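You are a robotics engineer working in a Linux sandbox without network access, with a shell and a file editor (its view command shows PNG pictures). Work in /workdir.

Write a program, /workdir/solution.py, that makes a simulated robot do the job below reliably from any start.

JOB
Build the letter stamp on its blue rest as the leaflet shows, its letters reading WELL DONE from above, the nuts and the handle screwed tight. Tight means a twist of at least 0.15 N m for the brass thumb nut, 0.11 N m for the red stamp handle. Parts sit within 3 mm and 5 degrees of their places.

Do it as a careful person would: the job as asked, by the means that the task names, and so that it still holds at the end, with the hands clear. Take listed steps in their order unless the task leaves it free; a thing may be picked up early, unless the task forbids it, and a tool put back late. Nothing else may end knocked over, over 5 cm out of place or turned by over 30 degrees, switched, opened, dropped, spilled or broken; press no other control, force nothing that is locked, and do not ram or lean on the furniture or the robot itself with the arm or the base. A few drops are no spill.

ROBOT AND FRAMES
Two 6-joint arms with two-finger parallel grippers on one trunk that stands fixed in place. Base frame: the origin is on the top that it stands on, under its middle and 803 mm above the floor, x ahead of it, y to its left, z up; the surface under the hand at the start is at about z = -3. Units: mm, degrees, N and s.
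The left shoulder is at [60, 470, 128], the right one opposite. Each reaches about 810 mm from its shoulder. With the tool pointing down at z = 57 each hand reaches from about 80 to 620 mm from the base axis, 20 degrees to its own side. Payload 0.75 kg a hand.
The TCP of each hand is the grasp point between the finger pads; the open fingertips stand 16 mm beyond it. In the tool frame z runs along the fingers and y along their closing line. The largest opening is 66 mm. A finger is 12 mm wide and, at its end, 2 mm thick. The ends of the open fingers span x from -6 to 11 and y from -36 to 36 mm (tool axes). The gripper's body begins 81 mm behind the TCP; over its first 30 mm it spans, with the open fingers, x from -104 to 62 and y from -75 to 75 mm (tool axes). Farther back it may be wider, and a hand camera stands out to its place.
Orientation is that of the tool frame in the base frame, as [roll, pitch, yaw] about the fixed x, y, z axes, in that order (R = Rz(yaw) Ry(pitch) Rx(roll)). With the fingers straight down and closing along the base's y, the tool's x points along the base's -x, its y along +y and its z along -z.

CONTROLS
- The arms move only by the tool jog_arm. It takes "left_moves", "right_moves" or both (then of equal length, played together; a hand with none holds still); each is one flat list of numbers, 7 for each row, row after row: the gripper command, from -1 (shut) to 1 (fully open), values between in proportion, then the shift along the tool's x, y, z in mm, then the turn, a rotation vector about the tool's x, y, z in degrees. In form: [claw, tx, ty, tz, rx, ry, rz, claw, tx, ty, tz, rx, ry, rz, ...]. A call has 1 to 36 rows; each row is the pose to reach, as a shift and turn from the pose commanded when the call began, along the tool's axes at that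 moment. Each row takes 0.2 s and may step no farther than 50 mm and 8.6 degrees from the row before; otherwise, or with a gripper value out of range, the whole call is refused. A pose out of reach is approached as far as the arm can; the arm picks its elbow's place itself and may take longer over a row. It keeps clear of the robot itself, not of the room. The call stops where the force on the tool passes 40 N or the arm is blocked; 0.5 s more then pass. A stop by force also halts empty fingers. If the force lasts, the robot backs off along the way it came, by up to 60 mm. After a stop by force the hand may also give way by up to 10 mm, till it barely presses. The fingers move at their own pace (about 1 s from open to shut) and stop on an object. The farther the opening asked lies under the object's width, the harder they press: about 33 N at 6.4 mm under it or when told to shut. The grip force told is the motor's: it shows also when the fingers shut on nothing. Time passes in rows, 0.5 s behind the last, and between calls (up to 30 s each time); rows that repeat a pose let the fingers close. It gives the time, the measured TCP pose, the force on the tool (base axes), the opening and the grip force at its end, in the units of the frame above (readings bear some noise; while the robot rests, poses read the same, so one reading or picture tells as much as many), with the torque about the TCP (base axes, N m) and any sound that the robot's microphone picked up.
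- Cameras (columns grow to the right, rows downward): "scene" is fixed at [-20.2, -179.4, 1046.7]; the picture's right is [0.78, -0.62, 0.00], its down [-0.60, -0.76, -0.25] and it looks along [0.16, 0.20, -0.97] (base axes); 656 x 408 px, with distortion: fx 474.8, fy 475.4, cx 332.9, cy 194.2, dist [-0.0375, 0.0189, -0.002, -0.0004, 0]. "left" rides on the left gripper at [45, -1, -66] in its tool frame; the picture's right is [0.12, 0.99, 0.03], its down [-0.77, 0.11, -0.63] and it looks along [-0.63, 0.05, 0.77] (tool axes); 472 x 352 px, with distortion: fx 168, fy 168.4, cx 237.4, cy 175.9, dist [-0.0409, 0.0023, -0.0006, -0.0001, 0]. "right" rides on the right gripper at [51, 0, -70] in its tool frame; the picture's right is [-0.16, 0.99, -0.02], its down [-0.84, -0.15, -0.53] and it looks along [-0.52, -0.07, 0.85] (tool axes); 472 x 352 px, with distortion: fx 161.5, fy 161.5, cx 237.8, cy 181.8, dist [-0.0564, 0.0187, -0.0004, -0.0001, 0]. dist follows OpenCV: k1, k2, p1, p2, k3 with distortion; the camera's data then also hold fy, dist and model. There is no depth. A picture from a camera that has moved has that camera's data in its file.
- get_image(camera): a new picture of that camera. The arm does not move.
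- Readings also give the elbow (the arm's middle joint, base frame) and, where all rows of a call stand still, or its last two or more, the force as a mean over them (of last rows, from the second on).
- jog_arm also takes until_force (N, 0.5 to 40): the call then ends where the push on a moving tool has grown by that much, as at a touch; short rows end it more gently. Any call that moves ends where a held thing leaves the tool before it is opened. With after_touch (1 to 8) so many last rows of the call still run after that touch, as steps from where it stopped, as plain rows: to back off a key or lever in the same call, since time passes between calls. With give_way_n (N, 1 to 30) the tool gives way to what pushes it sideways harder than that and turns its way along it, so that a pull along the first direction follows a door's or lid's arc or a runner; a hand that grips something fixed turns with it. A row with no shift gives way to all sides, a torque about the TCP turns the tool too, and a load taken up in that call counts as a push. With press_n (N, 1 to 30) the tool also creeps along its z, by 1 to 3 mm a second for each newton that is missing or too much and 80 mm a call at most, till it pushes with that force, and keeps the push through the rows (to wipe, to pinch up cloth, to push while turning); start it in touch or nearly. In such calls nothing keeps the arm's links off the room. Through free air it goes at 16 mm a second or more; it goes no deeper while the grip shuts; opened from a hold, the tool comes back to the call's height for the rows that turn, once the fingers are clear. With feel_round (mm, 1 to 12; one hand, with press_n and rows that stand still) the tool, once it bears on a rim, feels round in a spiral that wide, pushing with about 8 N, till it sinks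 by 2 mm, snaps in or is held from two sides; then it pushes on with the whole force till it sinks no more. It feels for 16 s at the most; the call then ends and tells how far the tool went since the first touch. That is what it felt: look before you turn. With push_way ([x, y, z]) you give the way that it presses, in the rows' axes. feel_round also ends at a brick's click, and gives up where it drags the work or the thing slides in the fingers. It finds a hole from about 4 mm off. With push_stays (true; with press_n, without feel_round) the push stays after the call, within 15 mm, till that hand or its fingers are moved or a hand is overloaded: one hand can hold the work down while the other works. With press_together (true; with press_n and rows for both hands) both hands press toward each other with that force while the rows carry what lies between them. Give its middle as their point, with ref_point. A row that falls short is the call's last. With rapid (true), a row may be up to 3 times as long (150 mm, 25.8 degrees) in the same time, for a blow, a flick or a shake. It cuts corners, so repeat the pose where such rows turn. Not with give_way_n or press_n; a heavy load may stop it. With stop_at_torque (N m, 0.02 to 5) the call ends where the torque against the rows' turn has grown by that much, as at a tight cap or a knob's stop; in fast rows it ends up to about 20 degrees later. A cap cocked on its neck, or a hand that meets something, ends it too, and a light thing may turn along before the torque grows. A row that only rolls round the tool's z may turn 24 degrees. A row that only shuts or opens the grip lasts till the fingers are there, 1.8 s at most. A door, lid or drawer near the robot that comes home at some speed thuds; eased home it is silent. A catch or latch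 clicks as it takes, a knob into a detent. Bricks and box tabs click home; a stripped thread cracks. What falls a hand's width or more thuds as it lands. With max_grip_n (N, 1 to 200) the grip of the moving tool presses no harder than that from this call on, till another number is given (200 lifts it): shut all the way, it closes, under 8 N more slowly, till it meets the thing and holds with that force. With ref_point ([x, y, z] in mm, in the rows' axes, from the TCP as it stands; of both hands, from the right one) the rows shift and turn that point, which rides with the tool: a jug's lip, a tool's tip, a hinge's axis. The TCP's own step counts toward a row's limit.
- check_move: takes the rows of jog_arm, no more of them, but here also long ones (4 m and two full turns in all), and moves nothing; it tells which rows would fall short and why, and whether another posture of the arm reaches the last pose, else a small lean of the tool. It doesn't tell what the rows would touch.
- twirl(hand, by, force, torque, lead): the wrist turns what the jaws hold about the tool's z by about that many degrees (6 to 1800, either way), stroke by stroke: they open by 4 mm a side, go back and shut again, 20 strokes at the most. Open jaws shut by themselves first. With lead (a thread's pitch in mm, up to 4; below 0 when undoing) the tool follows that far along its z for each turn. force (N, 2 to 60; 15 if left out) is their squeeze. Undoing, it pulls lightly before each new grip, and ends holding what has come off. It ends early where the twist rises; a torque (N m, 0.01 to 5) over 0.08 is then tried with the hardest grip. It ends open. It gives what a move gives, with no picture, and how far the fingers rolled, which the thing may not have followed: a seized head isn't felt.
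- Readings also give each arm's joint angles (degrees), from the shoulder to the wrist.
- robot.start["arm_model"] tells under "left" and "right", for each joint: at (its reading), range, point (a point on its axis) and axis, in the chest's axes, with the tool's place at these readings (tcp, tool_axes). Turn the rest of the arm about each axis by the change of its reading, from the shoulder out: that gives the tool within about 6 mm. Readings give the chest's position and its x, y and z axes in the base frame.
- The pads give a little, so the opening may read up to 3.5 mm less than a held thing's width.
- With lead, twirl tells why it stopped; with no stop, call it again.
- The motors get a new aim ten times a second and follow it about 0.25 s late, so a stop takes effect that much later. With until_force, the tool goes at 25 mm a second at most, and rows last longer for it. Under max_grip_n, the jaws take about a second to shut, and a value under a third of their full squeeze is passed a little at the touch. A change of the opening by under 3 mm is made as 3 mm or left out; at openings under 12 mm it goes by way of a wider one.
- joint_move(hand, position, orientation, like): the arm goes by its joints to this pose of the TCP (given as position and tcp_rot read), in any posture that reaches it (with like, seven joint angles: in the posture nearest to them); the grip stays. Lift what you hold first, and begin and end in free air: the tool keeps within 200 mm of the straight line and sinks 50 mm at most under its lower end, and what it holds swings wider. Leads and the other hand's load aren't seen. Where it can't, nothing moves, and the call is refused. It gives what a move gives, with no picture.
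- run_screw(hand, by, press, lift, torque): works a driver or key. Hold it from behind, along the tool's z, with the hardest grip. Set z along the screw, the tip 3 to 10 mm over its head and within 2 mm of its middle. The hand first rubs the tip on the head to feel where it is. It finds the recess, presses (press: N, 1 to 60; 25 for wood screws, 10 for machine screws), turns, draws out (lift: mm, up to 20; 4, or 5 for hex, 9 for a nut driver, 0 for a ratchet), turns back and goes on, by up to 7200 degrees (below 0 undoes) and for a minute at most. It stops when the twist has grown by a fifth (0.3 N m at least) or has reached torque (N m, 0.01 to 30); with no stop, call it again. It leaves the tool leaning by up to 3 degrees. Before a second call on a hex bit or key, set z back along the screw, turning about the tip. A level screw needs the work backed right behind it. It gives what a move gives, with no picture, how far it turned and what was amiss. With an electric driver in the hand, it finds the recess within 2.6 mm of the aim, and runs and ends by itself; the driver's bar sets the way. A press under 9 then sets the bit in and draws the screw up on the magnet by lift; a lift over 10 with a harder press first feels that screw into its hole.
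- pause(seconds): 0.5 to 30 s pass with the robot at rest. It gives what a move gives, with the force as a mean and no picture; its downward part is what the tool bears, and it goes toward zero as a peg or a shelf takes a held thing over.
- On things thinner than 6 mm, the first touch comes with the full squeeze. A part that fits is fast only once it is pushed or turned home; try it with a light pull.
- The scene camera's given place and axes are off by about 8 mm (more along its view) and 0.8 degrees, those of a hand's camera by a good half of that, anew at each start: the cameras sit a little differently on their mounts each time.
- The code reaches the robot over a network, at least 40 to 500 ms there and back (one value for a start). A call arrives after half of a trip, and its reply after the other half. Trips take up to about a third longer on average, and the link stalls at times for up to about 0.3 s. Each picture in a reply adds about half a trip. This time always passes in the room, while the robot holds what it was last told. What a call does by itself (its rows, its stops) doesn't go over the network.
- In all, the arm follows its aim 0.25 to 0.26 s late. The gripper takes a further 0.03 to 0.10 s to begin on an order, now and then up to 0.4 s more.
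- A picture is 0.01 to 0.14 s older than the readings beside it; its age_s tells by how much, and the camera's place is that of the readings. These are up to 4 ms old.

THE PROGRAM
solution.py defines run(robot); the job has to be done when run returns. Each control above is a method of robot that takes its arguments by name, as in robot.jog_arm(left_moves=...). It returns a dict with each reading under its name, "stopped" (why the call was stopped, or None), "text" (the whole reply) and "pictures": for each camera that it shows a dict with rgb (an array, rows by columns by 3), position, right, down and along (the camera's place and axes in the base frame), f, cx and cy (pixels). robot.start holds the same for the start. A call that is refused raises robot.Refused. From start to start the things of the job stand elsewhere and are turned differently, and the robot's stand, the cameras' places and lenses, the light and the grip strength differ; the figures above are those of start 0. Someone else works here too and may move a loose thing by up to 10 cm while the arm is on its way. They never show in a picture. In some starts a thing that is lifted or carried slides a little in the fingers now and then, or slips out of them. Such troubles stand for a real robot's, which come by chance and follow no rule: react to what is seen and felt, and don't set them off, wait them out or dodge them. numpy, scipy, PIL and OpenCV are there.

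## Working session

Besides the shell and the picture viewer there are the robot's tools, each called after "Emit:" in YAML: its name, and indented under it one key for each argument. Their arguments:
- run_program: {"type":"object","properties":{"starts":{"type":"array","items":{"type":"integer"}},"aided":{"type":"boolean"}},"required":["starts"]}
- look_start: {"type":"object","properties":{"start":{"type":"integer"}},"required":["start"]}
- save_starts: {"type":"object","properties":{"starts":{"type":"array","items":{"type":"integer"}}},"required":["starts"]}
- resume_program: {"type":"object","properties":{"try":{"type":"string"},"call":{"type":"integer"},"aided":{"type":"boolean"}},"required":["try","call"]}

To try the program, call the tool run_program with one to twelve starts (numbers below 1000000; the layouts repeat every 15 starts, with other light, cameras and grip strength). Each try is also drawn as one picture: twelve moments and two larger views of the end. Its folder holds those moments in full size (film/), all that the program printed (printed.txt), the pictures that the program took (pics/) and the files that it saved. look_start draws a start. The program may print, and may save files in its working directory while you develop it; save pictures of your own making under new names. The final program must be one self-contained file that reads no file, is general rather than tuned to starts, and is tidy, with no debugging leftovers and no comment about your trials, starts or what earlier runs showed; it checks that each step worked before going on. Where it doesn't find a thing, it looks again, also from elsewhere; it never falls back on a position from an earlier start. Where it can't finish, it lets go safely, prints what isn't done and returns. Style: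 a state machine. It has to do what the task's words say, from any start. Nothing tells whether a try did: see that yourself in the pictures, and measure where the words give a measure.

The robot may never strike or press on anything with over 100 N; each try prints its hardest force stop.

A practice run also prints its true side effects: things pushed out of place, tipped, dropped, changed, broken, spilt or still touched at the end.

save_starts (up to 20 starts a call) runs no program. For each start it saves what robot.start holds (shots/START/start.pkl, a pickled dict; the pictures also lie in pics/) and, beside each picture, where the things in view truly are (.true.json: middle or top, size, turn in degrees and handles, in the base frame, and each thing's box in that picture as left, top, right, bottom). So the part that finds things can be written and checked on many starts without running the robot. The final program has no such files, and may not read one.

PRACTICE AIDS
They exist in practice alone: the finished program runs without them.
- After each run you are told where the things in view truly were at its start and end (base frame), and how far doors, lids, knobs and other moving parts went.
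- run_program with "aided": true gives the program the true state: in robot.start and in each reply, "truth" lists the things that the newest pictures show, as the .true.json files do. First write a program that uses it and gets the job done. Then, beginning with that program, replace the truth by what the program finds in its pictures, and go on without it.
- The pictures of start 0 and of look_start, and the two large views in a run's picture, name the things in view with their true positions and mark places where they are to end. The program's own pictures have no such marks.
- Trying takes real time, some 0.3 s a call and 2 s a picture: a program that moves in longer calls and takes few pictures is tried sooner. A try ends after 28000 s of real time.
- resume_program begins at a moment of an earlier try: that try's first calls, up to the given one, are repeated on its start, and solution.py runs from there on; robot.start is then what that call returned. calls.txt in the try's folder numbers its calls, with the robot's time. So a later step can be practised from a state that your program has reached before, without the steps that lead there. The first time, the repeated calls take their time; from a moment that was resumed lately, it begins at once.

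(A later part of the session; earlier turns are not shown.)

```bash
cd /workdir && cat src/c_belief.py src/d_things.py src/e_view.py src/f_hand.py
```

```text
# ------------------------------------------------------------------ belief

class Belief:
    """One Gaussian over all that is only roughly known: the arms' errors, the cameras'
    mounts, the parts' common scale and each thing's pose. Entries are kept by key."""

    def __init__(self):
        self.mean, self.cov, self.slots = np.zeros(0), np.zeros((0, 0)), {}
        self.asked = set()

    def __getitem__(self, key):
        self.asked.add(key)
        return self.mean[self.slots[key]]

    def reset(self, key, spread):
        """Start the entry afresh: zero, give or take the spread."""
        if key not in self.slots:
            self.slots[key] = len(self.mean) + np.arange(len(spread))
            self.mean = np.pad(self.mean, (0, len(spread)))
            self.cov = np.pad(self.cov, (0, len(spread)))
        self.fade(key, spread, 0.0)

    def fade(self, key, spread, kept):
        """Forget all but a share of what was learnt about the entry."""
        slot = self.slots[key]
        self.mean[slot] *= kept
        self.cov[slot] *= kept
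        self.cov[:, slot] *= kept
        self.loosen(key, np.multiply(spread, np.sqrt(1 - kept ** 2)))

    def loosen(self, key, spread):
        slot = self.slots[key]
        self.cov[slot, slot] += np.square(spread)

    def slope(self, function):
        """The function's value and its derivative by the entries that it reads."""
        self.asked = set()
        value = function()
        slope = np.zeros((len(value), len(self.mean)))
        for i in np.concatenate([self.slots[key] for key in self.asked]):
            self.mean[i] += 0.01
            slope[:, i] = (function() - value) / 0.01
            self.mean[i] -= 0.01
        return value, slope

    def learn(self, function, weight, pull, floor):
        """Take in that the function's value is about zero (an iterated Kalman step).

        weight and pull are the measurement's normal equations, floor its least error.
        """
        before = self.mean.copy()
        for _ in range(4):
            value, slope = self.slope(function)
            spread = slope @ self.cov @ slope.T + np.diag(np.square(floor))
            gain = self.cov @ slope.T @ np.linalg.inv(np.eye(len(value)) + weight @ spread)
            after = before + gain @ (pull - weight @ (value + slope @ (before - self.mean)))
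            change, self.mean = abs(after - self.mean).max(), after
            if change < 0.5:
                break
        self.cov = self.cov - gain @ weight @ slope @ self.cov
        self.cov = (self.cov + self.cov.T) / 2


class Table:
    known = True

    def __init__(self, belief):
        self.belief = belief
        belief.reset(self, [4.0])

    def pose(self):
        return flat(z=self.belief[self][0] - 4.0)


class Fingers:
    """A hand's fingers as a thing to be seen."""

    name, shaky, slack = "fingers", 1.0, 0.0

    def __init__(self, hand):
        self.hand, self.pose, self.shape = hand, hand.pose, finger_shape(hand.opening)

    def stir(self):
        """An earlier look may have misled about how the camera sits on the hand."""
        self.hand.belief.loosen((self.hand.side, "mount"), (2.0, 2.0, 4.0, 0.3, 0.3, 0.3))

    @staticmethod
    def scale():
        return 1.0

    size = scale


class Stack:
    """The frame with the plate on it, seen as one thing: their edges are easily taken for each other."""

    name, shaky, slack, shape, placed = "stack", 3.0, 0.4, stack_shape(), True

    def __init__(self, frame, plate):
        self.pose, self.size, self.stir, self.members = frame.pose, frame.size, frame.stir, (frame, plate)


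class Linkage:
    """The kinematics of one arm, from its told model."""

    JOINTS = [0, 1, 3, 4, 5, 6]

    def __init__(self, model, chest):
        self.at, self.range, points, axes = (np.array(model[key], float)[self.JOINTS]
                                             for key in ("at", "range", "point", "axis"))
        self.points, self.axes = points + chest, unit(axes)
        self.tool = pose(np.add(model["tcp"], chest), Rotation.from_matrix(np.transpose(model["tool_axes"])).as_matrix())

    def chain(self, angles):
        """The tool's pose, and each joint's axis and a point on it."""
        rotation, shift, axes, points = np.eye(3), np.zeros(3), [], []
        for axis, point, angle in zip(self.axes, self.points, angles - self.at):
            axes.append(rotation @ axis)
            points.append(rotation @ point + shift)
            rotation = rotation @ turn(axis * angle)
            shift = points[-1] - rotation @ point
        return pose(shift, rotation) @ self.tool, np.array(axes), np.array(points)

    def slope(self, angles):
        """The tool's pose, and its shift and turn for a degree of each joint."""
        tool, axes, points = self.chain(angles)
        return tool, np.vstack([np.radians(np.cross(axes, tool[:3, 3] - points).T), axes.T])

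    def load(self, angles):
        """Roughly the torque of the arm's own weight at each joint, in N m."""
        tool, axes, points = self.chain(angles)
        torques = np.zeros(6)
        for joint, end in ((1, points[2]), (2, points[4]), (4, tool[:3, 3])):
            lever = (points[joint] + end) / 2 - points[:joint + 1]
            torques[:joint + 1] += 0.0075 * (lever[:, 0] * axes[:joint + 1, 1] - lever[:, 1] * axes[:joint + 1, 0])
        return torques

    def solve(self, goal, angles):
        """Joint angles near the given ones that reach the goal, or None; the last joint is left free."""
        weights = np.array([1, 1, 1, 4, 4, 4.0])
        for _ in range(60):
            tool, slope = self.slope(angles)
            miss = np.r_[goal[:3, 3] - tool[:3, 3], turn_of(goal @ inv(tool))] * weights
            if norm(miss) < 0.003:
                return angles
            slope = slope * weights[:, None]
            step = np.linalg.solve(slope.T @ slope + 0.01 * np.eye(6), slope.T @ miss)
            angles = angles + step * min(1, 20 / abs(step).max())
            angles[:5] = np.clip(angles[:5], *self.range[:5].T)
        return None


class Arm:
    """Where a hand and its camera truly are: the readings, corrected by the believed errors."""

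    PLAY = (0.25, 0.25, 0.25, 0.1, 0.1, 0.1)
    known = True

    def __init__(self, belief, side, start):
        self.belief, self.side = belief, side
        self.linkage = Linkage(start["arm_model"][side], np.round(start["chest position"]))
        belief.reset((side, "joints"), (0.9, 0.9, 0.9, 2.4, 1.5, 2.2))
        belief.reset((side, "sag"), (0.001, 0.15, 0.2, 0.4, 0.4, 0.001))
        belief.reset((side, "stand"), (3.0, 3.0, 2.5, 0.5, 0.5, 0.3))
        belief.reset((side, "mount"), (3.0, 3.0, 8.0, 0.4, 0.4, 0.4))
        belief.reset((side, "play"), self.PLAY)
        self.read = None
        self.take(start)
        self.mount = inv(self.read) @ Picture(start["pictures"][side]).told

    def take(self, reply):
        """Take over the readings of a reply."""
        rotation = Rotation.from_euler("xyz", reply[self.side + "_tcp_rot"], degrees=True).as_matrix()
        self.opening = reply[self.side + "_width"]
        self.read_at(pose(reply[self.side + "_position"], rotation),
                     np.array(reply[self.side + "_joint angles"], float)[Linkage.JOINTS])

    def read_at(self, tool, angles):
        """Take over a reading of the tool's pose, which is finer than that of the angles."""
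        if self.read is not None:
            travel = norm(six_of(inv(self.read) @ tool) * (1, 1, 1, 2, 2, 2))
            self.belief.fade((self.side, "play"), self.PLAY, np.exp(-travel / 60))
        solved = self.linkage.solve(tool, angles)
        self.read, self.angles = tool, angles if solved is None or abs(solved - angles).max() > 1 else solved
        self.load = self.linkage.load(self.angles)

    def pose(self, angles=None):
        angles, load = (self.angles, self.load) if angles is None else (angles, self.linkage.load(angles))
        joints, sag, stand, play = (self.belief[self.side, key] for key in ("joints", "sag", "stand", "play"))
        shoulder = pose(self.linkage.points[0])
        return shoulder @ nudge(stand) @ inv(shoulder) @ self.linkage.chain(angles + joints + sag * load)[0] @ nudge(play)

    def camera(self):
        return self.pose() @ self.mount @ nudge(self.belief[self.side, "mount"])


# ------------------------------------------------------------------ seeing

GAMMA = 2.2


class Edges:
    """A thing's edge points in a picture, and the picture's contrast across each of them.

    slope tells how far each point moves across its edge, in pixels, when the thing shifts
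    (mm) or turns (degrees) in the camera's axes or grows (percent).
    """

    def __init__(self, view, thing, placed, scale):
        picture = self.picture = view.picture
        points, along, tint, seen = thing.shape.seen_from(inv(placed)[:3, 3] / scale)
        spots = apply(placed, points * scale)
        arms = spots - apply(placed, thing.shape.middle * scale)
        pixels = picture.project(spots)
        keep = np.flatnonzero(seen & (spots[:, 2] > 20) & (norm(spots) < 270) & picture.inside(pixels, 4))
        if thing is not view.fingers:
            keep = keep[~thing.shape.hides(inv(placed)[:3, 3] / scale, points[keep])]
            keep = keep[~view.hidden(spots[keep], thing)]
        self.pixels, self.tint, spots, arms = pixels[keep], tint[keep], spots[keep], arms[keep]
        self.marks = np.isin(keep, np.flatnonzero(thing.shape.rows[:, 16]))
        self.along = unit(picture.project(spots + 0.2 * along[keep] @ placed[:3, :3].T) - self.pixels)
        self.across = np.c_[-self.along[:, 1], self.along[:, 0]]
        shift = ((picture.project(spots[:, None] + 0.01 * np.eye(3)) - self.pixels[:, None]) * self.across[:, None]).sum(2) * 100
        self.slope = np.c_[shift, np.radians(np.cross(arms, shift)), (shift * arms).sum(1) / 100]
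        apart = self.pixels[None] - self.pixels[:, None]
        gap, lengthwise = (abs((apart * way[:, None]).sum(2)) for way in (self.across, self.along))
        crowded = (gap > 0.5) & (gap < 2.2) & (lengthwise < 4) & (abs(self.along @ self.along.T) > 0.95)
        self.trust = np.where(crowded.any(1), 0.2, 1.0)

    def scan(self, reach):
        steps = np.arange(-reach - 0.5, reach + 0.6, 0.5)
        line = self.pixels[:, None] + steps[:, None] * self.across[:, None]
        values = sum(self.picture.sample(line + aside * self.along[:, None]) for aside in (-1.3, 0, 1.3)) / 3
        if reach < 6:  # A blurred edge is steepest at its true place only in linear light.
            level = values.mean(1, keepdims=True) + 10
            values = level / GAMMA * (np.maximum(values + 10, 0) / level) ** GAMMA
        fall = values[:, :-2] - values[:, 2:]
        self.contrast = np.where(self.tint.any(1)[:, None], np.maximum((fall * self.tint[:, None]).sum(2), 0), 0.7 * norm(fall))
        self.steps, self.reach = steps[1:-1], reach
        self.strength = self.contrast ** 2 / (self.contrast ** 2 + self.picture.faint ** 2)

    def search(self, mean, cov, prior_mean, prior_weight, chance):
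        """The change of pose that puts most points on contrast, by narrowing random draws."""
        strength = (self.strength + 0.5 * self.contrast / (self.contrast + 25)) * np.sqrt(self.trust)[:, None]
        best = mean
        for _ in range(7):
            blur = np.sqrt(np.median(((self.slope @ cov) * self.slope).sum(1))) / 2
            wide = ndimage.maximum_filter1d(strength, 1 + 2 * int(blur), axis=1)
            wide = ndimage.gaussian_filter1d(wide, blur + 0.5, axis=1)
            draws = mean + chance.standard_normal((1500, 7)) @ np.linalg.cholesky(cov + 1e-6 * np.eye(7)).T
            places = np.clip(np.rint((draws @ self.slope.T + self.reach) * 2).astype(int), 0, len(self.steps) - 1)
            off = draws - prior_mean
            score = wide[np.arange(len(wide)), places].sum(1) - 0.3 * ((off @ prior_weight) * off).sum(1)
            order = np.argsort(-score)[:30]
            best, mean, cov = draws[order[:5]].mean(0), draws[order].mean(0), np.cov(draws[order].T) * 1.3
            if blur < 0.3:
                break
        return best

    def match(self, expected, tolerance):
        """For each point the offset of the clearest edge near the expected one, and its weight."""
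        before, here, after = self.contrast[:, :-2], self.contrast[:, 1:-1], self.contrast[:, 2:]
        places = self.steps[1:-1] + np.clip(0.25 * (before - after) / np.minimum(before - 2 * here + after, -1e-6), -1, 1)
        score = (here >= before) * (here > after) * np.sqrt(here) * np.exp(-0.5 * ((places - expected[:, None]) / tolerance) ** 2)
        pick = np.arange(len(score)), score.argmax(1)
        near = np.maximum(0, 1 - ((places[pick] - expected) / (2 * tolerance)) ** 2) ** 2
        return places[pick], self.strength[:, 1:-1][pick] * near * (score[pick] > 0) * self.trust


class Fit:
    """A thing's pose in a camera's axes that best explains the picture, given the belief."""

    PIXEL_ERROR = 0.4

    def __init__(self, view, thing):
        self.view, self.thing = view, thing
        self.placed, self.scale = inv(view.camera()) @ thing.pose(), thing.size()
        self.floor = np.r_[np.add((0.06, 0.06, 0.15), thing.slack), np.multiply((0.15, 0.15, 0.1), thing.shaky), 0.15 * np.sqrt(thing.shaky)]
        self.count, self.support, self.marks, self.surprise = 0, 0.0, 1.0, 0.0
        slope = view.belief.slope(self.miss)[1]
        cov = slope @ view.belief.cov @ slope.T + np.diag(self.floor ** 2)
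        prior_weight, moved = np.linalg.inv(cov), np.zeros(7)
        for share in (1.0, 0.2, 0.0):
            edges = self.edges = Edges(view, thing, self.placed, self.scale)
            if len(edges.pixels) < 10:
                return
            doubt = share * np.sqrt(np.percentile(((edges.slope @ cov) * edges.slope).sum(1), 90))
            edges.scan(int(min(3.5 * doubt + 4, 50)))
            step = np.zeros(7)
            if doubt > 0.9:
                step = edges.search(step, cov * (1.3 * share) ** 2, -moved, prior_weight, view.chance)
            for tolerance in (1.5, 1.0, 0.7, 0.6) if share else (0.7, 0.6):
                offsets, weights = edges.match(edges.slope @ step, tolerance)
                weighted = edges.slope.T * weights / self.PIXEL_ERROR ** 2
                self.weight = weighted @ edges.slope
                step = np.linalg.solve(self.weight + prior_weight, weighted @ offsets - prior_weight @ moved)
            self.pull = weighted @ offsets - self.weight @ step
            middle = apply(self.placed, thing.shape.middle * self.scale) + step[:3]
            self.scale *= 1 + step[6] / 100
            self.placed = pose(middle, turn(step[3:6]) @ self.placed[:3, :3]) @ pose(-thing.shape.middle * self.scale)
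            moved += step
        self.weights = weights
        self.count, self.support = edges.trust.sum(), weights.sum() / edges.trust.sum()
        if edges.marks.any():
            self.marks = weights[edges.marks].sum() / edges.trust[edges.marks].sum()
        self.surprise = np.sqrt(moved @ prior_weight @ moved)

    def miss(self):
        """How the believed pose and scale differ from the fitted ones."""
        believed, size, middle = inv(self.view.camera()) @ self.thing.pose(), self.thing.size(), self.thing.shape.middle
        return np.r_[apply(believed, middle * size) - apply(self.placed, middle * self.scale),
                     turn_of(believed @ inv(self.placed)), 100 * (size / self.scale - 1)]

    def accept(self):
        self.view.belief.learn(self.miss, self.weight, self.pull, self.floor)


class View:
    """A picture from a hand's camera; it holds until that hand moves."""

    def __init__(self, arm, data, things):
        self.belief, self.camera, self.things = arm.belief, arm.camera, things
        self.picture, self.fingers = Picture(data), Fingers(arm)
        self.chance = np.random.default_rng(0)
        arm.read_at(self.picture.told @ inv(arm.mount), arm.angles)

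    def hidden(self, spots, looked_for):
        """Which points, in the camera's axes, lie behind the fingers or another thing."""
        hidden, camera = np.zeros(len(spots), bool), self.camera()
        for thing in [self.fingers] + [thing for thing in self.things if thing.known and thing not in looked_for.members]:
            back = inv(thing.pose()) @ camera
            hidden |= thing.shape.hides(back[:3, 3] / thing.scale(), apply(back, spots) / thing.scale(),
                                        1.0 if thing is self.fingers else -0.3)
        return hidden

    def colours(self, points, thing):
        """The picture at these points of a thing, whatever its exposure; NaN where they do not show."""
        spots = apply(inv(self.camera()), points)
        pixels = self.picture.project(spots)
        shown = self.picture.inside(pixels) & ~self.hidden(spots, thing)
        return np.where(shown[:, None], self.picture.sample(pixels[None])[0] / self.picture.rgb.mean((0, 1)), np.nan)

    def clear(self):
        """An image that is 1 where the fingers leave the view clear."""
        picture, back = self.picture, inv(self.fingers.pose()) @ self.camera()
        pixels = np.dstack(np.meshgrid(np.arange(2, picture.width, 4), np.arange(2, picture.height, 4)))
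        hidden = self.fingers.shape.hides(back[:3, 3], apply(back, 300 * picture.rays(pixels)), 2.0)
        return cv2.resize(np.float32(~hidden).reshape(pixels.shape[:2]), (picture.width, picture.height))


# ------------------------------------------------------------------ moving

DOWN = pose(rotation=np.diag([-1.0, 1, -1]))
TIP = 16.0
PAD_MIDDLE, PINCH = 3.0, 4.5
PADS = pose((PAD_MIDDLE, 0, TIP - PINCH))
WIDEST = 66.0
WRIST_LIMIT = 173.0
TRAVEL_HEIGHT = 108.0
TRUNK_CLEAR = 150.0
SHOULDER_CLEAR = (0, 55, 125, 160, 180), (138, 181, 181, 158, 164)


class Trouble(Exception):
    """A step did not go as it should."""


class OutOfReach(Trouble):
    """The arm cannot get there."""


class Hand(Arm):
    """Moves an arm to true poses, leading each joint by as much as it trails its command.

    How far the joints trail, and where exactly the command stands, is learnt from each move.
    """

    def __init__(self, robot, belief, side):
        super().__init__(belief, side, robot.start)
        self.robot, self.reply, self.claw = robot, robot.start, 1.0
        self.drive = Belief()
        self.drive.reset("friction", (0.06, 0.15, 0.12, 0.06, 0.08, 0.06, 0.1))
        self.drive.reset("droop", (0.001, 0.15, 0.1, 0.001, 0.03, 0.001, 0.1))
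        self.lose_aim()

    def send(self, rows, options):
        try:
            self.reply = self.robot.jog_arm(**{self.side + "_moves": np.ravel(rows).round(4).tolist()}, **options)
        except self.robot.Refused:
            self.lose_aim()
            raise
        self.take(self.reply)
        return self.reply

    def lose_aim(self):
        """After a call that sets the command by itself, it is known only roughly."""
        self.aim = self.ease()
        self.drive.reset("aim", (4, 4, 8, 1, 1, 1))

    def trail(self, angles, ways):
        """By how much the joints trail their commands when they move these ways."""
        reach = (abs(self.linkage.load(angles)[1]) - 5) / 2.5 * np.eye(6)[1]
        friction = self.drive["friction"] + (0.2, 0.68, 0.46, 0.2, 0.25, 0.2, 0.22)
        droop = self.drive["droop"] + (0, -0.8, -0.46, 0, 0, 0, -0.3)
        return droop[:6] + droop[6] * reach + ways * (friction[:6] + friction[6] * reach)

    def learn_trail(self, moved):
        to_joints = np.linalg.inv(self.linkage.slope(self.angles)[1])

        def miss():
            aim = self.aim @ nudge(self.drive["aim"])
            ahead = np.r_[aim[:3, 3] - self.read[:3, 3], turn_of(aim @ inv(self.read))]
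            return to_joints @ ahead - self.trail(self.angles, self.ways * moved)

        scatter = to_joints * (0.45, 0.45, 0.45, 0.17, 0.17, 0.17)
        floor = np.where(moved, 0.06, (0.25, 0.9, 0.5, 0.25, 0.3, 0.25))
        self.drive.loosen("aim", (0.1, 0.1, 0.1, 0.02, 0.02, 0.02))
        self.drive.learn(miss, np.linalg.inv(scatter @ scatter.T), np.zeros(6), floor)
        self.aim = self.aim @ nudge(self.drive["aim"])
        self.drive.mean[self.drive.slots["aim"]] = 0

    def angles_for(self, goal, angles=None, unwind=True):
        """The readings at which the tool truly is at the goal, or None if it is out of reach.

        Unless it may unwind, the wrist rather stays at its limit than swings all the way round.
        """
        angles = self.angles if angles is None else angles
        for _ in range(3):
            angles = self.linkage.solve(goal @ inv(self.pose(angles)) @ self.linkage.chain(angles)[0], angles)
            if angles is None:
                return None
        return np.r_[angles[:5], np.clip(wrap(angles[5]) if unwind else angles[5], -WRIST_LIMIT, WRIST_LIMIT)]

    def reaches(self, goal):
        """Whether the tool gets to the goal from the height at which it travels, with some margin."""
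        return self.angles_for(flat(z=max(TRAVEL_HEIGHT - goal[2, 3], 0) + 15) @ goal) is not None

    def reaches_down_to(self, place):
        return self.reaches(pose(place[:3, 3]) @ DOWN)

    def cramped(self, angles):
        """By how much the gripper's body would be too near its shoulder, which depends on the wrist's angle."""
        tool = self.linkage.chain(angles)[0]
        least = np.interp(abs(wrap(angles[5] + 10)), *SHOULDER_CLEAR) * min(1, 1.09 - tool[2, 3] / 400)
        return max(0, least - norm((apply(tool, (0, 0, -110)) - self.linkage.points[0])[:2]))

    def jog(self, aims, **options):
        """Command a run of poses, one a row; a torque asked for may end it early."""
        while aims:
            rows = [np.r_[self.claw, six_of(inv(self.aim) @ aim)] for aim in aims[:36]]
            rows = list(itertools.takewhile(lambda row: norm(row[4:]) < 170, rows))
            reply = self.send(rows, options)
            self.aim, aims = aims[len(rows) - 1], aims[len(rows):]
            if reply["stopped"]:
                self.lose_aim()
                if "torque" in reply["stopped"]:
                    return
                raise Trouble(reply["stopped"])
            if any("out of reach" in key for key in reply):
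                self.lose_aim()
                raise OutOfReach("the %s hand fell short" % self.side)

    def line(self, start, goal, step):
        """Joint angles along a straight, eased line to the goal, up to so many mm a row."""
        end = self.angles_for(goal, start, unwind=min(goal[2, 3], self.pose(start)[2, 3]) > TRAVEL_HEIGHT - 15)
        if end is None:
            raise OutOfReach("a place is out of the %s hand's reach" % self.side)
        first, last = (self.linkage.chain(angles)[0] for angles in (start, end))
        length = norm(last[:3, 3] - first[:3, 3])
        swing = max(norm(turn_of(inv(first) @ last)), norm(self.linkage.slope(start)[1][3:] @ (end - start)))
        count = int(max(1.6 * length / step, swing / 5, 1 + np.sqrt(length) / 1.4)) + 1
        path = [start]
        for share in (1 - np.cos(np.pi * np.arange(1, count + 1) / count)) / 2:
            between = self.linkage.chain(start + share * (end - start))[0]
            between[:3, 3] = first[:3, 3] + share * (last[:3, 3] - first[:3, 3])
            path.append(self.linkage.solve(between, path[-1]))
            if path[-1] is None:
                raise OutOfReach("the way is out of the %s hand's reach" % self.side)
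        return path[1:]

    def follow(self, path, **options):
        """Run through these joint angles, one set a row; tells which joints moved freely at the end."""
        aims, anchor, turned_at = [], self.angles, self.angles
        self.ways = self.ways * 0.5
        for angles in path:
            ways = np.where(abs(angles - anchor) > 0.03, np.sign(angles - anchor), self.ways)
            turned_at = np.where(ways != self.ways, anchor, turned_at)
            anchor, self.ways = np.where(abs(angles - anchor) > 0.03, angles, anchor), ways
            aims.append(self.linkage.chain(angles + self.trail(angles, ways))[0])
        self.jog(aims + aims[-1:], **options)
        return (self.angles - turned_at) * self.ways > 0.3

    def move(self, *goals, step=35.0, free=True):
        """Go through the goals; free tells that the hand touches nothing at the end."""
        path = [self.angles]
        for goal in goals:
            path += self.line(path[-1], goal, step)
        moved = self.follow(path[1:])
        if free:
            self.learn_trail(moved)

    def travel(self, goal, height=TRAVEL_HEIGHT, detour=False):
        """Go to the goal above everything on the table; by a detour if the trunk is in the way."""
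        start = self.pose()
        rise, over = (flat(z=max(height - end[2, 3], 0)) @ end for end in (start, goal))
        way = [rise] if rise[2, 3] - start[2, 3] > 3 else []
        nearest = min(np.linspace(rise[:3, 3], over[:3, 3]), key=lambda spot: norm(spot[:2]))
        if detour:
            way += [flat(x=max(TRUNK_CLEAR + 60 - end[0, 3], 0)) @ end for end in (rise, over)]
        elif norm(nearest[:2]) < min(TRUNK_CLEAR, norm(start[:2, 3]), norm(goal[:2, 3])) - 10:
            way.append(pose((TRUNK_CLEAR, nearest[1], nearest[2]), rise[:3, :3]))
        try:
            self.move(*way, over, *([goal] if over[2, 3] > goal[2, 3] else []))
        except OutOfReach:
            if detour:
                raise
            self.travel(goal, height, detour=True)

    def lift(self, by, **options):
        self.move(flat(z=by) @ self.pose(), **options)

    def ease(self):
        """The command that leaves the arm where it is, pressing on nothing."""
        self.ways = np.zeros(6)
        return self.linkage.chain(self.angles + self.trail(self.angles, self.ways))[0]

    def twist(self, by):
        """Roll the wrist alone, clockwise as seen from above."""
        start = self.ease()
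        start = start @ flat(yaw=yaw_of(inv(start) @ self.aim))
        self.jog([start @ flat(yaw=angle) for angle in np.linspace(0, by, 2 + int(abs(by) / 23))])

    def swing(self, by, rate, axis, press, **options):
        """Turn what the pads hold clockwise about its axis, which lies so far along the tool's x, aiming press mm below it."""
        path = [self.angles]
        for angle in np.linspace(0, by, 2 + int(abs(by) / rate))[1:]:
            depth = min(angle / 10, press) + THREAD_PITCH * angle / 360
            path.append(self.linkage.solve(self.read @ flat(axis, 0, depth, angle) @ flat(-axis), path[-1]))
            if path[-1] is None:
                raise OutOfReach("the %s hand cannot turn here" % self.side)
        self.follow(path[1:], rapid=rate > 8, **options)

    def torque(self):
        return self.reply[self.side + "_moment"][2]

    def open_to(self, width, **options):
        rows = 2 + int(abs(width - self.opening) / 12)
        self.claw = float(np.clip(2 * width / WIDEST - 1, -1, 1))
        self.jog([self.ease()] * rows, **options)
```

```bash
cd /workdir && cat src/a_geom.py src/b_parts.py; cat dev/build.py dev/spy.py dev/stop2.py dev/st.py dev/xa.py
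```

```text
import itertools

import cv2
import numpy as np
from scipy import ndimage
from scipy.spatial import ConvexHull
from scipy.spatial.transform import Rotation


# ---------------------------------------------------------------- geometry

def turn(vector):
    """Rotation matrix of a rotation vector in degrees."""
    return cv2.Rodrigues(np.radians(np.asarray(vector, float)))[0]


def turn_of(matrix):
    axis = np.array([matrix[2, 1] - matrix[1, 2], matrix[0, 2] - matrix[2, 0], matrix[1, 0] - matrix[0, 1]])
    angle = np.arctan2(norm(axis), np.trace(matrix[:3, :3]) - 1)
    if angle > 3:
        return Rotation.from_matrix(matrix[:3, :3]).as_rotvec(degrees=True)
    return unit(axis) * np.degrees(angle)


def pose(place=(0, 0, 0), rotation=None):
    matrix = np.eye(4)
    matrix[:3, 3] = place
    if rotation is not None:
        matrix[:3, :3] = rotation
    return matrix


def flat(x=0.0, y=0.0, z=0.0, yaw=0.0):
    return pose((x, y, z), turn((0, 0, yaw)))


def leaning(angle):
    """The pose that tips z toward x."""
    return pose(rotation=turn((0, angle, 0)))


def nudge(six):
    """The pose for a shift (mm) and a rotation vector (degrees)."""
    return pose(six[:3], turn(six[3:6]))


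def six_of(matrix):
    return np.r_[matrix[:3, 3], turn_of(matrix)]


def inv(matrix):
    return pose(-matrix[:3, :3].T @ matrix[:3, 3], matrix[:3, :3].T)


def apply(matrix, points):
    return np.asarray(points, float) @ matrix[:3, :3].T + matrix[:3, 3]


def yaw_of(matrix):
    return np.degrees(np.arctan2(matrix[1, 0], matrix[0, 0]))


def tilt_of(matrix):
    return np.degrees(np.arccos(np.clip(matrix[2, 2], -1, 1)))


def wrap(angle, period=360.0):
    return (angle + period / 2) % period - period / 2


def norm(vector):
    return np.linalg.norm(vector, axis=-1)


def unit(vector):
    return vector / np.maximum(norm(vector), 1e-9)[..., None]


class Picture:
    """One camera image with its lens; points are given in the camera's axes."""

    def __init__(self, data):
        self.rgb = np.asarray(data["rgb"], np.float32)
        self.height, self.width = self.rgb.shape[:2]
        self.focal = np.array([data["f"], data.get("fy", data["f"])], float)
        self.centre = np.array([data["cx"], data["cy"]], float)
        self.dist = np.array(data.get("dist", np.zeros(5)), float)
        axes = np.array([data["right"], data["down"], data["along"]], float).T
        self.told = pose(data["position"], Rotation.from_matrix(axes).as_matrix())
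        smooth = cv2.blur(self.rgb, (3, 1))
        self.faint = 1.0 + 1.5 * np.median(norm(smooth[1:] - smooth[:-1]))

    def project(self, points):
        depth = np.maximum(points[..., 2], 1.0)
        x, y = points[..., 0] / depth, points[..., 1] / depth
        k1, k2, p1, p2, k3 = self.dist
        r2 = np.minimum(x * x + y * y, 4.5)
        gain = 1 + r2 * (k1 + r2 * (k2 + r2 * k3))
        u = x * gain + 2 * p1 * x * y + p2 * (r2 + 2 * x * x)
        v = y * gain + p1 * (r2 + 2 * y * y) + 2 * p2 * x * y
        return np.stack([u, v], -1) * self.focal + self.centre

    def rays(self, pixels):
        lens = np.array([[self.focal[0], 0, self.centre[0]], [0, self.focal[1], self.centre[1]], [0, 0, 1]])
        stop = (cv2.TERM_CRITERIA_COUNT, 30, 0)
        pixels = np.asarray(pixels, float).reshape(-1, 1, 2)
        flat_rays = cv2.undistortPointsIter(pixels, lens, self.dist, None, None, stop)[:, 0]
        return np.c_[flat_rays, np.ones(len(flat_rays))]

    def inside(self, pixels, margin=2):
        return ((pixels >= margin) & (pixels <= np.array([self.width, self.height]) - 1 - margin)).all(-1)

    def sample(self, pixels, image=None):
        """Values of the image at a two-dimensional array of pixels."""
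        image = self.rgb if image is None else image
        spots = np.clip(pixels, -5, 2000).astype(np.float32)
        return cv2.remap(image, spots, None, cv2.INTER_CUBIC, borderMode=cv2.BORDER_REPLICATE)


# ------------------------------------------------------------------ shapes

ANY = (0.0, 0.0, 0.0)


def rectangle(length, width, x=0.0, y=0.0):
    return np.array([[1, -1], [1, 1], [-1, 1], [-1, -1]]) * [length / 2, width / 2] + [x, y]


def polygon(diameter, x=0.0, y=0.0, sides=16):
    angles = np.arange(sides) * 2 * np.pi / sides
    return np.c_[np.cos(angles), np.sin(angles)] * diameter / 2 / np.cos(np.pi / sides) + [x, y]


class Shape:
    """Points along a rigid thing's edges, and the convex solids that can hide them.

    An edge point has a direction, the normals of its two faces, and a tint: the mix of
    colours that falls off across its outline (ANY where that is not known). Marks are
    the edges of holes and letters. The level is the height of the edges that show best.
    """

    def __init__(self, spacing, level):
        self.spacing, self.middle, self.radius = spacing, np.array([0.0, 0, level]), 0.0
        self.rows, self.solids, self.holes = [], [], []

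    def edge(self, start, end, face, other, tint, outline_only=False, mark=False):
        count = max(1, int(norm(end - start) / self.spacing + 0.37))
        for share in (np.arange(count) + 0.8) / (count + 0.6):
            self.rows.append(np.r_[start + share * (end - start), unit(end - start), face, other, tint, outline_only, mark])

    def prism(self, corners, low, high, tint=ANY, foot=True, creases=True):
        up = np.array([0.0, 0, 1])
        sides = np.roll(corners, -1, 0) - corners
        normals = unit(np.c_[sides[:, 1], -sides[:, 0], np.zeros(len(sides))])
        for i, (a, b) in enumerate(zip(corners, np.roll(corners, -1, 0))):
            self.edge(np.r_[a, high], np.r_[b, high], up, normals[i], tint, not creases)
            self.edge(np.r_[a, low], np.r_[a, high], normals[i - 1], normals[i], tint, not creases or len(corners) > 4)
            if foot:
                self.edge(np.r_[a, low], np.r_[b, low], normals[i], -up, tint, not creases)
        limits = np.r_[(normals[:, :2] * corners).sum(1), high, -low]
        self.solids.append((np.vstack([normals, up, -up]), limits))

    def hole(self, corners, high, tint=ANY, facing=1):
        if facing > 0:
            self.holes.append(np.r_[corners.mean(0), high])
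        for a, b in zip(corners, np.roll(corners, -1, 0)):
            wall = unit(np.array([a[1] - b[1], b[0] - a[0], 0]))
            self.edge(np.r_[b, high], np.r_[a, high], np.array([0.0, 0, facing]), wall, tint, mark=True)

    def lump(self, corners):
        planes = np.unique(ConvexHull(corners).equations.round(4), axis=0)
        self.solids.append((planes[:, :3], -planes[:, 3]))

    def lathe(self, profile, tint, sides=24):
        """A convex turned solid, given by its diameter at several heights."""
        rings = np.array([np.insert(polygon(width, sides=sides), 2, height, axis=1) for height, width in profile])
        onward, up = np.roll(rings, -1, 1), np.tile([0.0, 0, 1], (1, sides, 1))
        faces = np.vstack([-up, unit(np.cross((onward - rings)[:-1], np.diff(rings, axis=0))), up])
        for i, j in np.ndindex(len(rings), sides):
            self.edge(rings[i, j], onward[i, j], faces[i + 1, j], faces[i, j], tint, True)
            if i:
                self.edge(rings[i - 1, j], rings[i, j], faces[i, j - 1], faces[i, j], tint, True)
        self.lump(rings.reshape(-1, 3))

    def done(self):
        self.rows = np.array(self.rows)
        self.radius = norm(self.rows[:, :3]).max()
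        return self

    def seen_from(self, eye):
        """Edge points, their directions and tints, and which of them face the eye.

        Each direction is signed so that the thing lies to its left, seen from the eye.
        """
        points, along, face, other, tint = (self.rows[:, i:i + 3] for i in range(0, 15, 3))
        sight = eye - points
        first, second = (sight * face).sum(1) > 0, (sight * other).sum(1) > 0
        facing = np.where(self.rows[:, 15] > 0, first ^ second, first | second)
        along = along * np.where(first, 1, -1)[:, None]
        plain = first & second & ((face[:, 2] < 0.9) | (tint.sum(1) < 0.9))
        return points, along, tint * ~plain[:, None], facing

    def gap(self, points):
        """About how far the nearest of the points lies outside the solids."""
        return min((points @ normals.T - limits).max(1).min() for normals, limits in self.solids)

    def hides(self, eye, points, grown=-0.1):
        """Which of the points lie behind this shape, grown by so much, seen from the eye."""
        sight = eye - points
        hidden = np.zeros(len(points), bool)
        for normals, limits in self.solids:
            speed = sight @ normals.T + 1e-9
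            reach = (limits + grown - points @ normals.T) / speed
            enter = np.where(speed < 0, reach, 0).max(1)
            leave = np.where(speed > 0, reach, 1).min(1)
            hidden |= np.maximum(enter, 0) < leave
        return hidden


# The parts at their nominal size, in mm. Each part's origin is the middle of its underside.
REST_LENGTH, REST_WIDTH, REST_FLOOR = 176.67, 84.01, 7.29
LEDGE_FROM, LEDGE_TO, LEDGE_WIDTH, LEDGE_TOP = 50.36, 74.34, 60.02, 15.25
WALL_THICK, WALL_TOP = 3.06, 21.22
FRAME_LENGTH, FRAME_WIDTH, FRAME_THICK = 144.00, 55.58, 9.67
SLOT_WIDTH, SLOT_PITCH, ROW_PITCH = 14.44, 20.09, 32.58
STUD_AT, STUD_WIDTH, STUD_TOP, COLLAR_WIDTH, COLLAR_TOP = 57.49, 5.44, 37.17, 9.34, 20.89
PLATE_LENGTH, PLATE_WIDTH, PLATE_THICK, PLATE_HOLE, PLATE_STUD_TOP = 143.85, 53.42, 8.66, 7.09, 15.88
SOLE_WIDTH, STEM_WIDTH, HEAD_WIDTH, SOLE_TOP, STEM_TOP, BLOCK_TOP = 9.50, 13.20, 16.84, 4.00, 14.06, 25.05
NUT_WIDTH, NUT_TOP, NUT_HOLE, BOSS_WIDTH, BOSS_TOP = 21.70, 12.20, 7.70, 14.00, 3.10
HANDLE_FOOT = ((0, 20), (12, 20), (18, 15))
HANDLE_KNOB = ((18, 15), (26.3, 30), (38.2, 30.9), (40.5, 25), (42, 8))
THREAD_PITCH = 1.0
BOARD_TOP, RUNNER_TOP = 8.3, 17.2

PALE, DARK = (0.1, 0.3, 0.9), (-0.6, -0.6, -0.3)
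BLUE, RED, BRIGHT = (-0.8, -0.1, 0.6), (0.45, -0.9, 0.0), (0.6, 0.6, 0.5)


def slot_place(row, column):
    """The middle of a slot in the frame's axes: x runs along the words, y up the letters."""
    return (column - 1.5) * SLOT_PITCH, (0.5 - row) * ROW_PITCH


def rest_shape():
    shape = Shape(3.0, REST_FLOOR)
    shape.prism(rectangle(REST_LENGTH, REST_WIDTH), 0, REST_FLOOR, BLUE)
    length, middle = LEDGE_TO - LEDGE_FROM, (LEDGE_TO + LEDGE_FROM) / 2
    for end in (-1, 1):
        shape.prism(rectangle(length, LEDGE_WIDTH, end * middle), REST_FLOOR, LEDGE_TOP)
        shape.prism(rectangle(WALL_THICK, LEDGE_WIDTH + 2 * WALL_THICK, end * (LEDGE_TO + WALL_THICK / 2)),
                    REST_FLOOR, WALL_TOP)
        for side in (-1, 1):
            shape.prism(rectangle(length, WALL_THICK, end * middle, side * (LEDGE_WIDTH + WALL_THICK) / 2),
                        REST_FLOOR, WALL_TOP)
    return shape.done()


def frame_shape():
    shape = Shape(3.0, FRAME_THICK)
    shape.prism(rectangle(FRAME_LENGTH, FRAME_WIDTH), 0, FRAME_THICK, PALE)
    for row, column in itertools.product(range(2), range(4)):
        shape.hole(rectangle(SLOT_WIDTH, SLOT_WIDTH, *slot_place(row, column)), FRAME_THICK, PALE)
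    for x in (-STUD_AT, STUD_AT):
        shape.prism(polygon(COLLAR_WIDTH, x, sides=12), FRAME_THICK, COLLAR_TOP, foot=False)
        shape.prism(polygon(STUD_WIDTH, x, sides=12), COLLAR_TOP, STUD_TOP, foot=False)
    return shape.done()


def stack_shape():
    shape, top = Shape(3.0, COLLAR_TOP), COLLAR_TOP + PLATE_THICK
    shape.prism(rectangle(FRAME_LENGTH, FRAME_WIDTH), 0, FRAME_THICK, PALE)
    shape.prism(rectangle(PLATE_LENGTH, PLATE_WIDTH), COLLAR_TOP, top)
    for x in (-STUD_AT, 0, STUD_AT):
        shape.prism(polygon(STUD_WIDTH, x, sides=12), top, STUD_TOP, PALE, foot=False, creases=False)
    return shape.done()


def plate_shape():
    shape = Shape(3.0, PLATE_THICK)
    shape.prism(rectangle(PLATE_LENGTH, PLATE_WIDTH), 0, PLATE_THICK)
    for x in (-STUD_AT, STUD_AT):
        shape.hole(polygon(PLATE_HOLE, x, sides=12), PLATE_THICK)
    shape.prism(polygon(STUD_WIDTH, sides=12), PLATE_THICK, PLATE_STUD_TOP, PALE, creases=False)
    return shape.done()


def arc(x, width, start, end):
    angles = np.radians(np.linspace(start, end, 25))
    return list(zip(x + width * np.cos(angles), 5.4 * np.sin(angles)))


DARK_LETTERS = "EA"
STROKES = {
    "W": [[(-5.4, 5.4), (-2.7, -5.4), (0, 2.2), (2.7, -5.4), (5.4, 5.4)]],
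    "E": [[(4, 5.4), (-3.8, 5.4), (-3.8, -5.4), (4, -5.4)], [(-3.8, 0), (2.6, 0)]],
    "L": [[(-3.5, 5.4), (-3.5, -5.4), (4, -5.4)]],
    "D": [[(-3.5, 5.4), (-3.5, -5.4)] + arc(-1, 5.5, -90, 90) + [(-3.5, 5.4)]],
    "O": [arc(0, 4.4, 0, 360)],
    "N": [[(-3.8, -5.4), (-3.8, 5.4), (3.8, -5.4), (3.8, 5.4)]],
    "A": [[(-4.4, -5.4), (0, 5.4), (4.4, -5.4)], [(-2.7, -1.6), (2.7, -1.6)]],
    "T": [[(-4.4, 5.4), (4.4, 5.4)], [(0, 5.4), (0, -5.4)]],
}


def glyph(letter):
    """A picture of the letter, 20 mm square at 20 pixels a mm, with rows along y."""
    sheet = np.zeros((401, 401), np.uint8)
    return cv2.polylines(sheet, [np.int32(np.rint(np.multiply(stroke, 20) + 200)) for stroke in STROKES[letter]], False, 1, 41)


def block_shape(letter):
    shape = Shape(2.0, BLOCK_TOP)
    shape.prism(rectangle(HEAD_WIDTH, HEAD_WIDTH), STEM_TOP, BLOCK_TOP)
    shape.prism(rectangle(STEM_WIDTH, STEM_WIDTH), SOLE_TOP, STEM_TOP)
    shape.prism(rectangle(SOLE_WIDTH, SOLE_WIDTH), 0, SOLE_TOP, creases=False)
    for contour in cv2.findContours(glyph(letter), cv2.RETR_LIST, cv2.CHAIN_APPROX_NONE)[0]:
        corners = np.insert(contour[::-36, 0] / 20 - 10, 2, BLOCK_TOP, axis=1)
        for start, end in zip(corners, np.roll(corners, -1, 0)):
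            shape.edge(start, end, (0, 0, 1), (0, 0, -1), DARK if letter in DARK_LETTERS else BRIGHT, mark=True)
    return shape.done()


def nut_shape():
    shape = Shape(2.0, NUT_TOP)
    shape.prism(polygon(NUT_WIDTH, sides=18), BOSS_TOP, NUT_TOP)
    shape.prism(polygon(BOSS_WIDTH, sides=12), 0, BOSS_TOP)
    shape.hole(polygon(NUT_HOLE, sides=14), NUT_TOP)
    shape.hole(polygon(NUT_HOLE, sides=14), 0, facing=-1)
    return shape.done()


def handle_shape():
    shape = Shape(2.0, HANDLE_KNOB[2][0])
    shape.lathe(HANDLE_FOOT, RED)
    shape.lathe(HANDLE_KNOB, RED)
    return shape.done()


def finger_shape(opening):
    """Both fingers in the tool's axes: three straight outline edges each, and their bulk."""
    shape = Shape(4.0, 0.0)
    tip, heel, root = np.array([[8.4, -0.25, 16.0], [-1.55, -0.25, 16.0], [-23.7, 5.95, -44.2]])
    nail, back = np.array([[8.4, 1.8, 16.0], [17.2, 21.85, -29.2]])
    blade = [tip, heel, root, nail, (-1.5, 1.5, 16), (20, 6, -44), (20, 28, -44), (-23.5, 28, -44)]
    knuckle = [(x, y, z) for x, z in ((19, -36), (33, -52), (33, -80), (-30, -80), (-23, -44)) for y in (6, 45)]
    for side in (-1, 1):
        def placed(points):
            return np.add(points, (0, opening / 2, 0)) * (1, side, 1)
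        for start, end in ((root, heel), (heel, tip), (nail, back)):
            shape.edge(*placed([end, start])[::side], (1, 0, 0), (-1, 0, 0), DARK)
        shape.lump(placed(blade))
        shape.lump(placed(knuckle))
    return shape.done()
import sys,glob
s=''.join(open(f).read() for f in sorted(glob.glob('/workdir/src/[a-z]_*.py')))
for f in sys.argv[1:]:
    if ':' in f: s+='\nRESUME=%r\n'%glob.glob('/workdir/runs/%s*/state%s.pkl'%tuple(f.split(':')))[0]
    else: s+='\n\n'+open('/workdir/dev/'+f+'.py').read()
open('/workdir/solution.py','w').write(s); compile(s,'s','exec'); print(len(s.splitlines()),'lines')
import pickle,traceback,time as _time
np.set_printoptions(suppress=True,precision=1,linewidth=200)
WALL=[0,0];LOG=[];TXT=[''];J=[None];TRUTH=[[]]
def say(*a): TXT.append(' '.join(str(x) for x in a))
def add(*a): TXT[-1]+=' '+' '.join(str(x) for x in a)
def fm(v,p=1): return '('+' '.join('%.*f'%(p,x) for x in v)+')'
class Spy:
    def __init__(s,robot): s.r=robot; s.start=robot.start; s.Refused=robot.Refused; LOG.append(('start',{},robot.start))
    def __getattr__(s,n):
        def f(**k):
            t=_time.time(); r=getattr(s.r,n)(**k); q=dict(r); WALL[n=='get_image']+=_time.time()-t
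            if n!='get_image': q.pop('pictures',0)
            else:
                q['pictures']={c:dict(p,rgb=cv2.imencode('.png',np.asarray(p['rgb'],np.uint8))[1]) for c,p in r['pictures'].items()}; TRUTH[0]=r.get('truth',[])
            LOG.append((n,k,q))
            x={a[:30]:str(r[a])[:80] for a in r if not a.startswith(('stopped in','stops so','left_','right_','chest','clock','text','pictures','truth')) and 'joints allow' not in a and r[a]}
            if x: say('   #',len(LOG)-1,x)
            return r
        return f
def wrapm(cls,name,after=None,before=None):
    old=getattr(cls,name)
    def new(s,*a,**k):
        if before: before(s,*a,**k)
        r=old(s,*a,**k)
        if after: after(s,r,*a,**k)
        return r
    new.__name__=name; setattr(cls,name,new)
FITS=[]
def _fit(f,r,view,thing):
    if f.count and (thing.name!='fingers' or f.support<.6 or f.surprise>3): add('%s:%d/%.2f/%.1f'%(thing.name[-1] if 'letter' in thing.name else thing.name[:2],f.count,f.support,f.surprise)+('m%.1f'%f.marks if f.marks<.6 else ''))
    if f.count: FITS.append((len(LOG)-1,thing.name,np.float16(f.edges.pixels),np.float16(f.weights/f.edges.trust)))
wrapm(Fit,'__init__',_fit)
def _look(j,r,*p):
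    o=j.part
    if r: add('MISSING',[x.name for x in r])
    if o.carrier is j.hand: add('hand',fm(six_of(inv(j.hand.pose()@DOWN)@o.pose())[:3]),'%.1f'%tilt_of(inv(j.hand.pose()@DOWN)@o.pose()))
    if o.known and o.base and o.base.known and norm(o.off_place())<60: add('off',fm(o.off_place()))
    if j.stack in p: add('fz',fm(j.belief[j.frame][2:5]))
wrapm(Bench,'look',_look,lambda j,*p:say(' look',len(LOG)))
wrapm(Hand,'move',lambda h,r,*g,**k:say('  go',len(LOG)-1,h.side[0],fm(h.pose()[:3,3],0),'err',fm(h.pose()[:3,3]-g[-1][:3,3]),'%.1f'%norm(turn_of(inv(g[-1])@h.pose())),'F',fm(h.reply[h.side+'_ft_force'],0),'j7 %.0f'%h.angles[5]))
for _n in('twist','swing'): wrapm(Hand,_n,lambda h,r,by,*a,**k:say('  twist',len(LOG)-1,'%.0f'%by,'j7 %.1f'%h.angles[5],'M %.2f lag %.1f'%(h.torque(),six_of(inv(h.read)@h.aim)[5]),'w',h.opening,'F',fm(h.reply[h.side+'_ft_force'],0),fm(h.pose()[:3,3]-J[0].part.target()[:3,3])))
wrapm(Hand,'open_to',lambda h,r,w,**k:say('  claw',len(LOG)-1,'%.0f'%w,h.opening,h.reply[h.side+'_grasp_force']))
wrapm(Bench,'guesses',lambda j,r,p,*a,**k:add('| guess',*['%.2f@%d,%d'%(g[0],*g[1][:2,3]) for g in r[:3]]))
wrapm(Bench,'find',lambda j,r,p:say('FOUND',p.name,fm(p.pose()[:3,3]),'%.0f'%yaw_of(p.pose()),'tilt %.0f'%tilt_of(p.pose())),lambda j,p:say('FIND',p.name))
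for _n in('get_bearings','grasp','carry','seat','screw','tighten','push_home','make_room','centre','check_letters','check_stamp','release','recover','finish','give_up','set_down'):
    if hasattr(Job,_n): wrapm(Job,_n,None,lambda j,_n=_n:say(_n.upper(),j.part.name,'t=%.0f'%(j.hand or j.hands['left']).reply['clock'],'s=%.3f'%j.part.scale()))
wrapm(Job,'is_fast',lambda j,r:j.part.torque and say('  is_fast',r))
_print=print
def print(*a): say('!!',*a); _print(len(LOG)-1,*a)
RESUME=None; FIRST='choose'
class Pk(pickle.Pickler):
    def persistent_id(s,o):
        if isinstance(o,Spy): return 'robot'
        if isinstance(o,View): return 'none'
        if isinstance(o,type) and o.__module__==Job.__module__: return o.__name__
def _snap(j):
    if SNAP: Pk(open(SNAP+'/state%d.pkl'%(len(LOG)-1),'wb')).dump(j); say('SNAP',len(LOG)-1)
SNAP='.'; wrapm(Job,'choose',None,_snap)
def begin(spy):
    if RESUME:
        class Un(pickle.Unpickler):
            def persistent_load(s,n): return spy if n=='robot' else None if n=='none' else globals()[n]
        J[0]=Un(open(RESUME,'rb')).load(); LOG.extend([('skip',{},{})]*int(RESUME.split('state')[-1][:-4]))
        fresh=Rest(Belief())
        for b in J[0].blocks: b.shape=block_shape(b.letter)
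        for p in J[0].parts:
            for k,v in fresh.__dict__.items(): p.__dict__.setdefault(k,v)
        J[0].run(getattr(J[0],FIRST))
    else: J[0]=Job(spy); J[0].run(J[0].get_bearings)
def run(robot):
    t0=_time.time()
    try: begin(Spy(robot))
    except BaseException: say(traceback.format_exc()); _print(traceback.format_exc()[-500:])
    finally:
        _print('calls',len(LOG),'pics',sum(x[0]=='get_image' for x in LOG),fm(WALL,0),'real %.0f cpu %.0f'%(_time.time()-t0,_time.process_time()))
        pickle.dump(LOG,open('log.pkl','wb')); pickle.dump(EV,open('trace.pkl','wb')); pickle.dump(FITS,open('fits.pkl','wb')); open('say.txt','w').write('\n'.join(TXT)+'\n')
wrapm(Job,'choose_grip',lambda j,g:say('  grip yaw %.0f lean %.0f cramped %.0f'%(yaw_of(g@DOWN),tilt_of(g@DOWN),j.hand.cramped(j.hand.angles_for(j.part.pose()@g)))))

EV=[]; _depth=[0]
def _idx(p):
    j=J[0]; return p.side if isinstance(p,Hand) else 'table' if p is j.table else j.parts.index(j.plate if p is j.stack else p)
def _hook(cls,name,ev,quiet=False):
    old=getattr(cls,name)
    def new(s,*a,**k):
        if not _depth[0] and J[0]: EV.append(ev(s,*a,**k))
        _depth[0]+=quiet
        try: return old(s,*a,**k)
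        finally: _depth[0]-=quiet
    new.__name__=name; setattr(cls,name,new)
import sys
_hook(Arm,'take',lambda h,r:('take',h.side,len(LOG)-1))
_hook(Bench,'look',lambda j,*p:('look',j.hand.side,len(LOG),[_idx(x) for x in p],_idx(j.part),[x.carrier is not None for x in j.parts],sys._getframe(2).f_code.co_name+'<'+sys._getframe(3).f_code.co_name),True)
_hook(Part,'put',lambda p,c,seat,off,sp:('put',_idx(p),_idx(c),seat,off,sp))
_hook(Part,'put_in_place',lambda p:('place',_idx(p),p.rise),True)
_hook(Job,'jostle',lambda j,*a:('jostle',_idx(j.part),*a),True)
_hook(Fit,'accept',lambda f:('found',_idx(f.thing),f.placed))
_COL=[]
def _col(v,r,*a):
    _COL.append(r)
    if len(_COL)==3:
        a,b=norm(_COL[1]-_COL[0]),norm(_COL[2]-_COL[0]); ok=np.isfinite(a+b); say('  tug n',ok.sum(),'free %.2f fast %.2f'%(a[ok].mean(),b[ok].mean())); _COL.clear()
wrapm(View,'colours',_col)
_rec=Job.recover
def recover(j):
    if sum(p.troubles for p in j.parts)>=5: raise KeyboardInterrupt('too many troubles')
    return _rec(j)
Job.recover=recover
exec(open('/workdir/dev/rec.py').read())
import os,re
exec(os.environ.get('X',''))
_L={}
def at(d,i):
    """the job as of the last snapshot before picture i, looking at that picture"""
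    if d not in _L: _L.clear(); _L[d]=pickle.load(open(d+'/log.pkl','rb'))
    L=_L[d]; n=max(k for k in (int(re.findall(r'state(\d+)',f)[0]) for f in glob.glob(d+'/state*.pkl')) if k<=i)
    j=load_job(d+'/state%d.pkl'%n); return see(j,L,i)
def see(j,L,i):
    side=L[i][1]['camera']; h=j.hand=j.hands[side]; h.take([x[2] for x in L[:i] if x[0]=='jog_arm'][-1]); p=L[i][2]['pictures'][side]
    j.view=View(h,dict(p,rgb=cv2.imdecode(p['rgb'],1)),j.parts); return j,[t for t in L[i][2].get('truth',[]) if 'yaw' in t]
# whole job with deliberate drops
PLAN={}; rng=np.random.default_rng(5)
_carry=Job.carry
def carry(j):
    p=j.part; h=j.hand; k=j.steps.index(p)
    if k in DROP and k not in PLAN:
        PLAN[k]=1; h.lift(25,step=12); share=DROP[k]
        if share>=0:
            g=h.pose(); g[:2,3]+=share*(p.target()[:2,3]-g[:2,3])+(4,1); g[2,3]=TRAVEL_HEIGHT; h.travel(g)
        else: h.move(flat(4,1)@h.pose())
        h.open_to(p.opening); raise Trouble('dropped')
    return _carry(j)
Job.carry=carry
def _sd(j): _print(len(LOG)-1,'set down',j.part.name,'tilt %.0f'%tilt_of(j.part.pose()))
wrapm(Job,'set_down',None,_sd)
DROP={2:.55,3:.9,4:.6,5:0,9:.3,10:.5,11:.9,12:.45}
```

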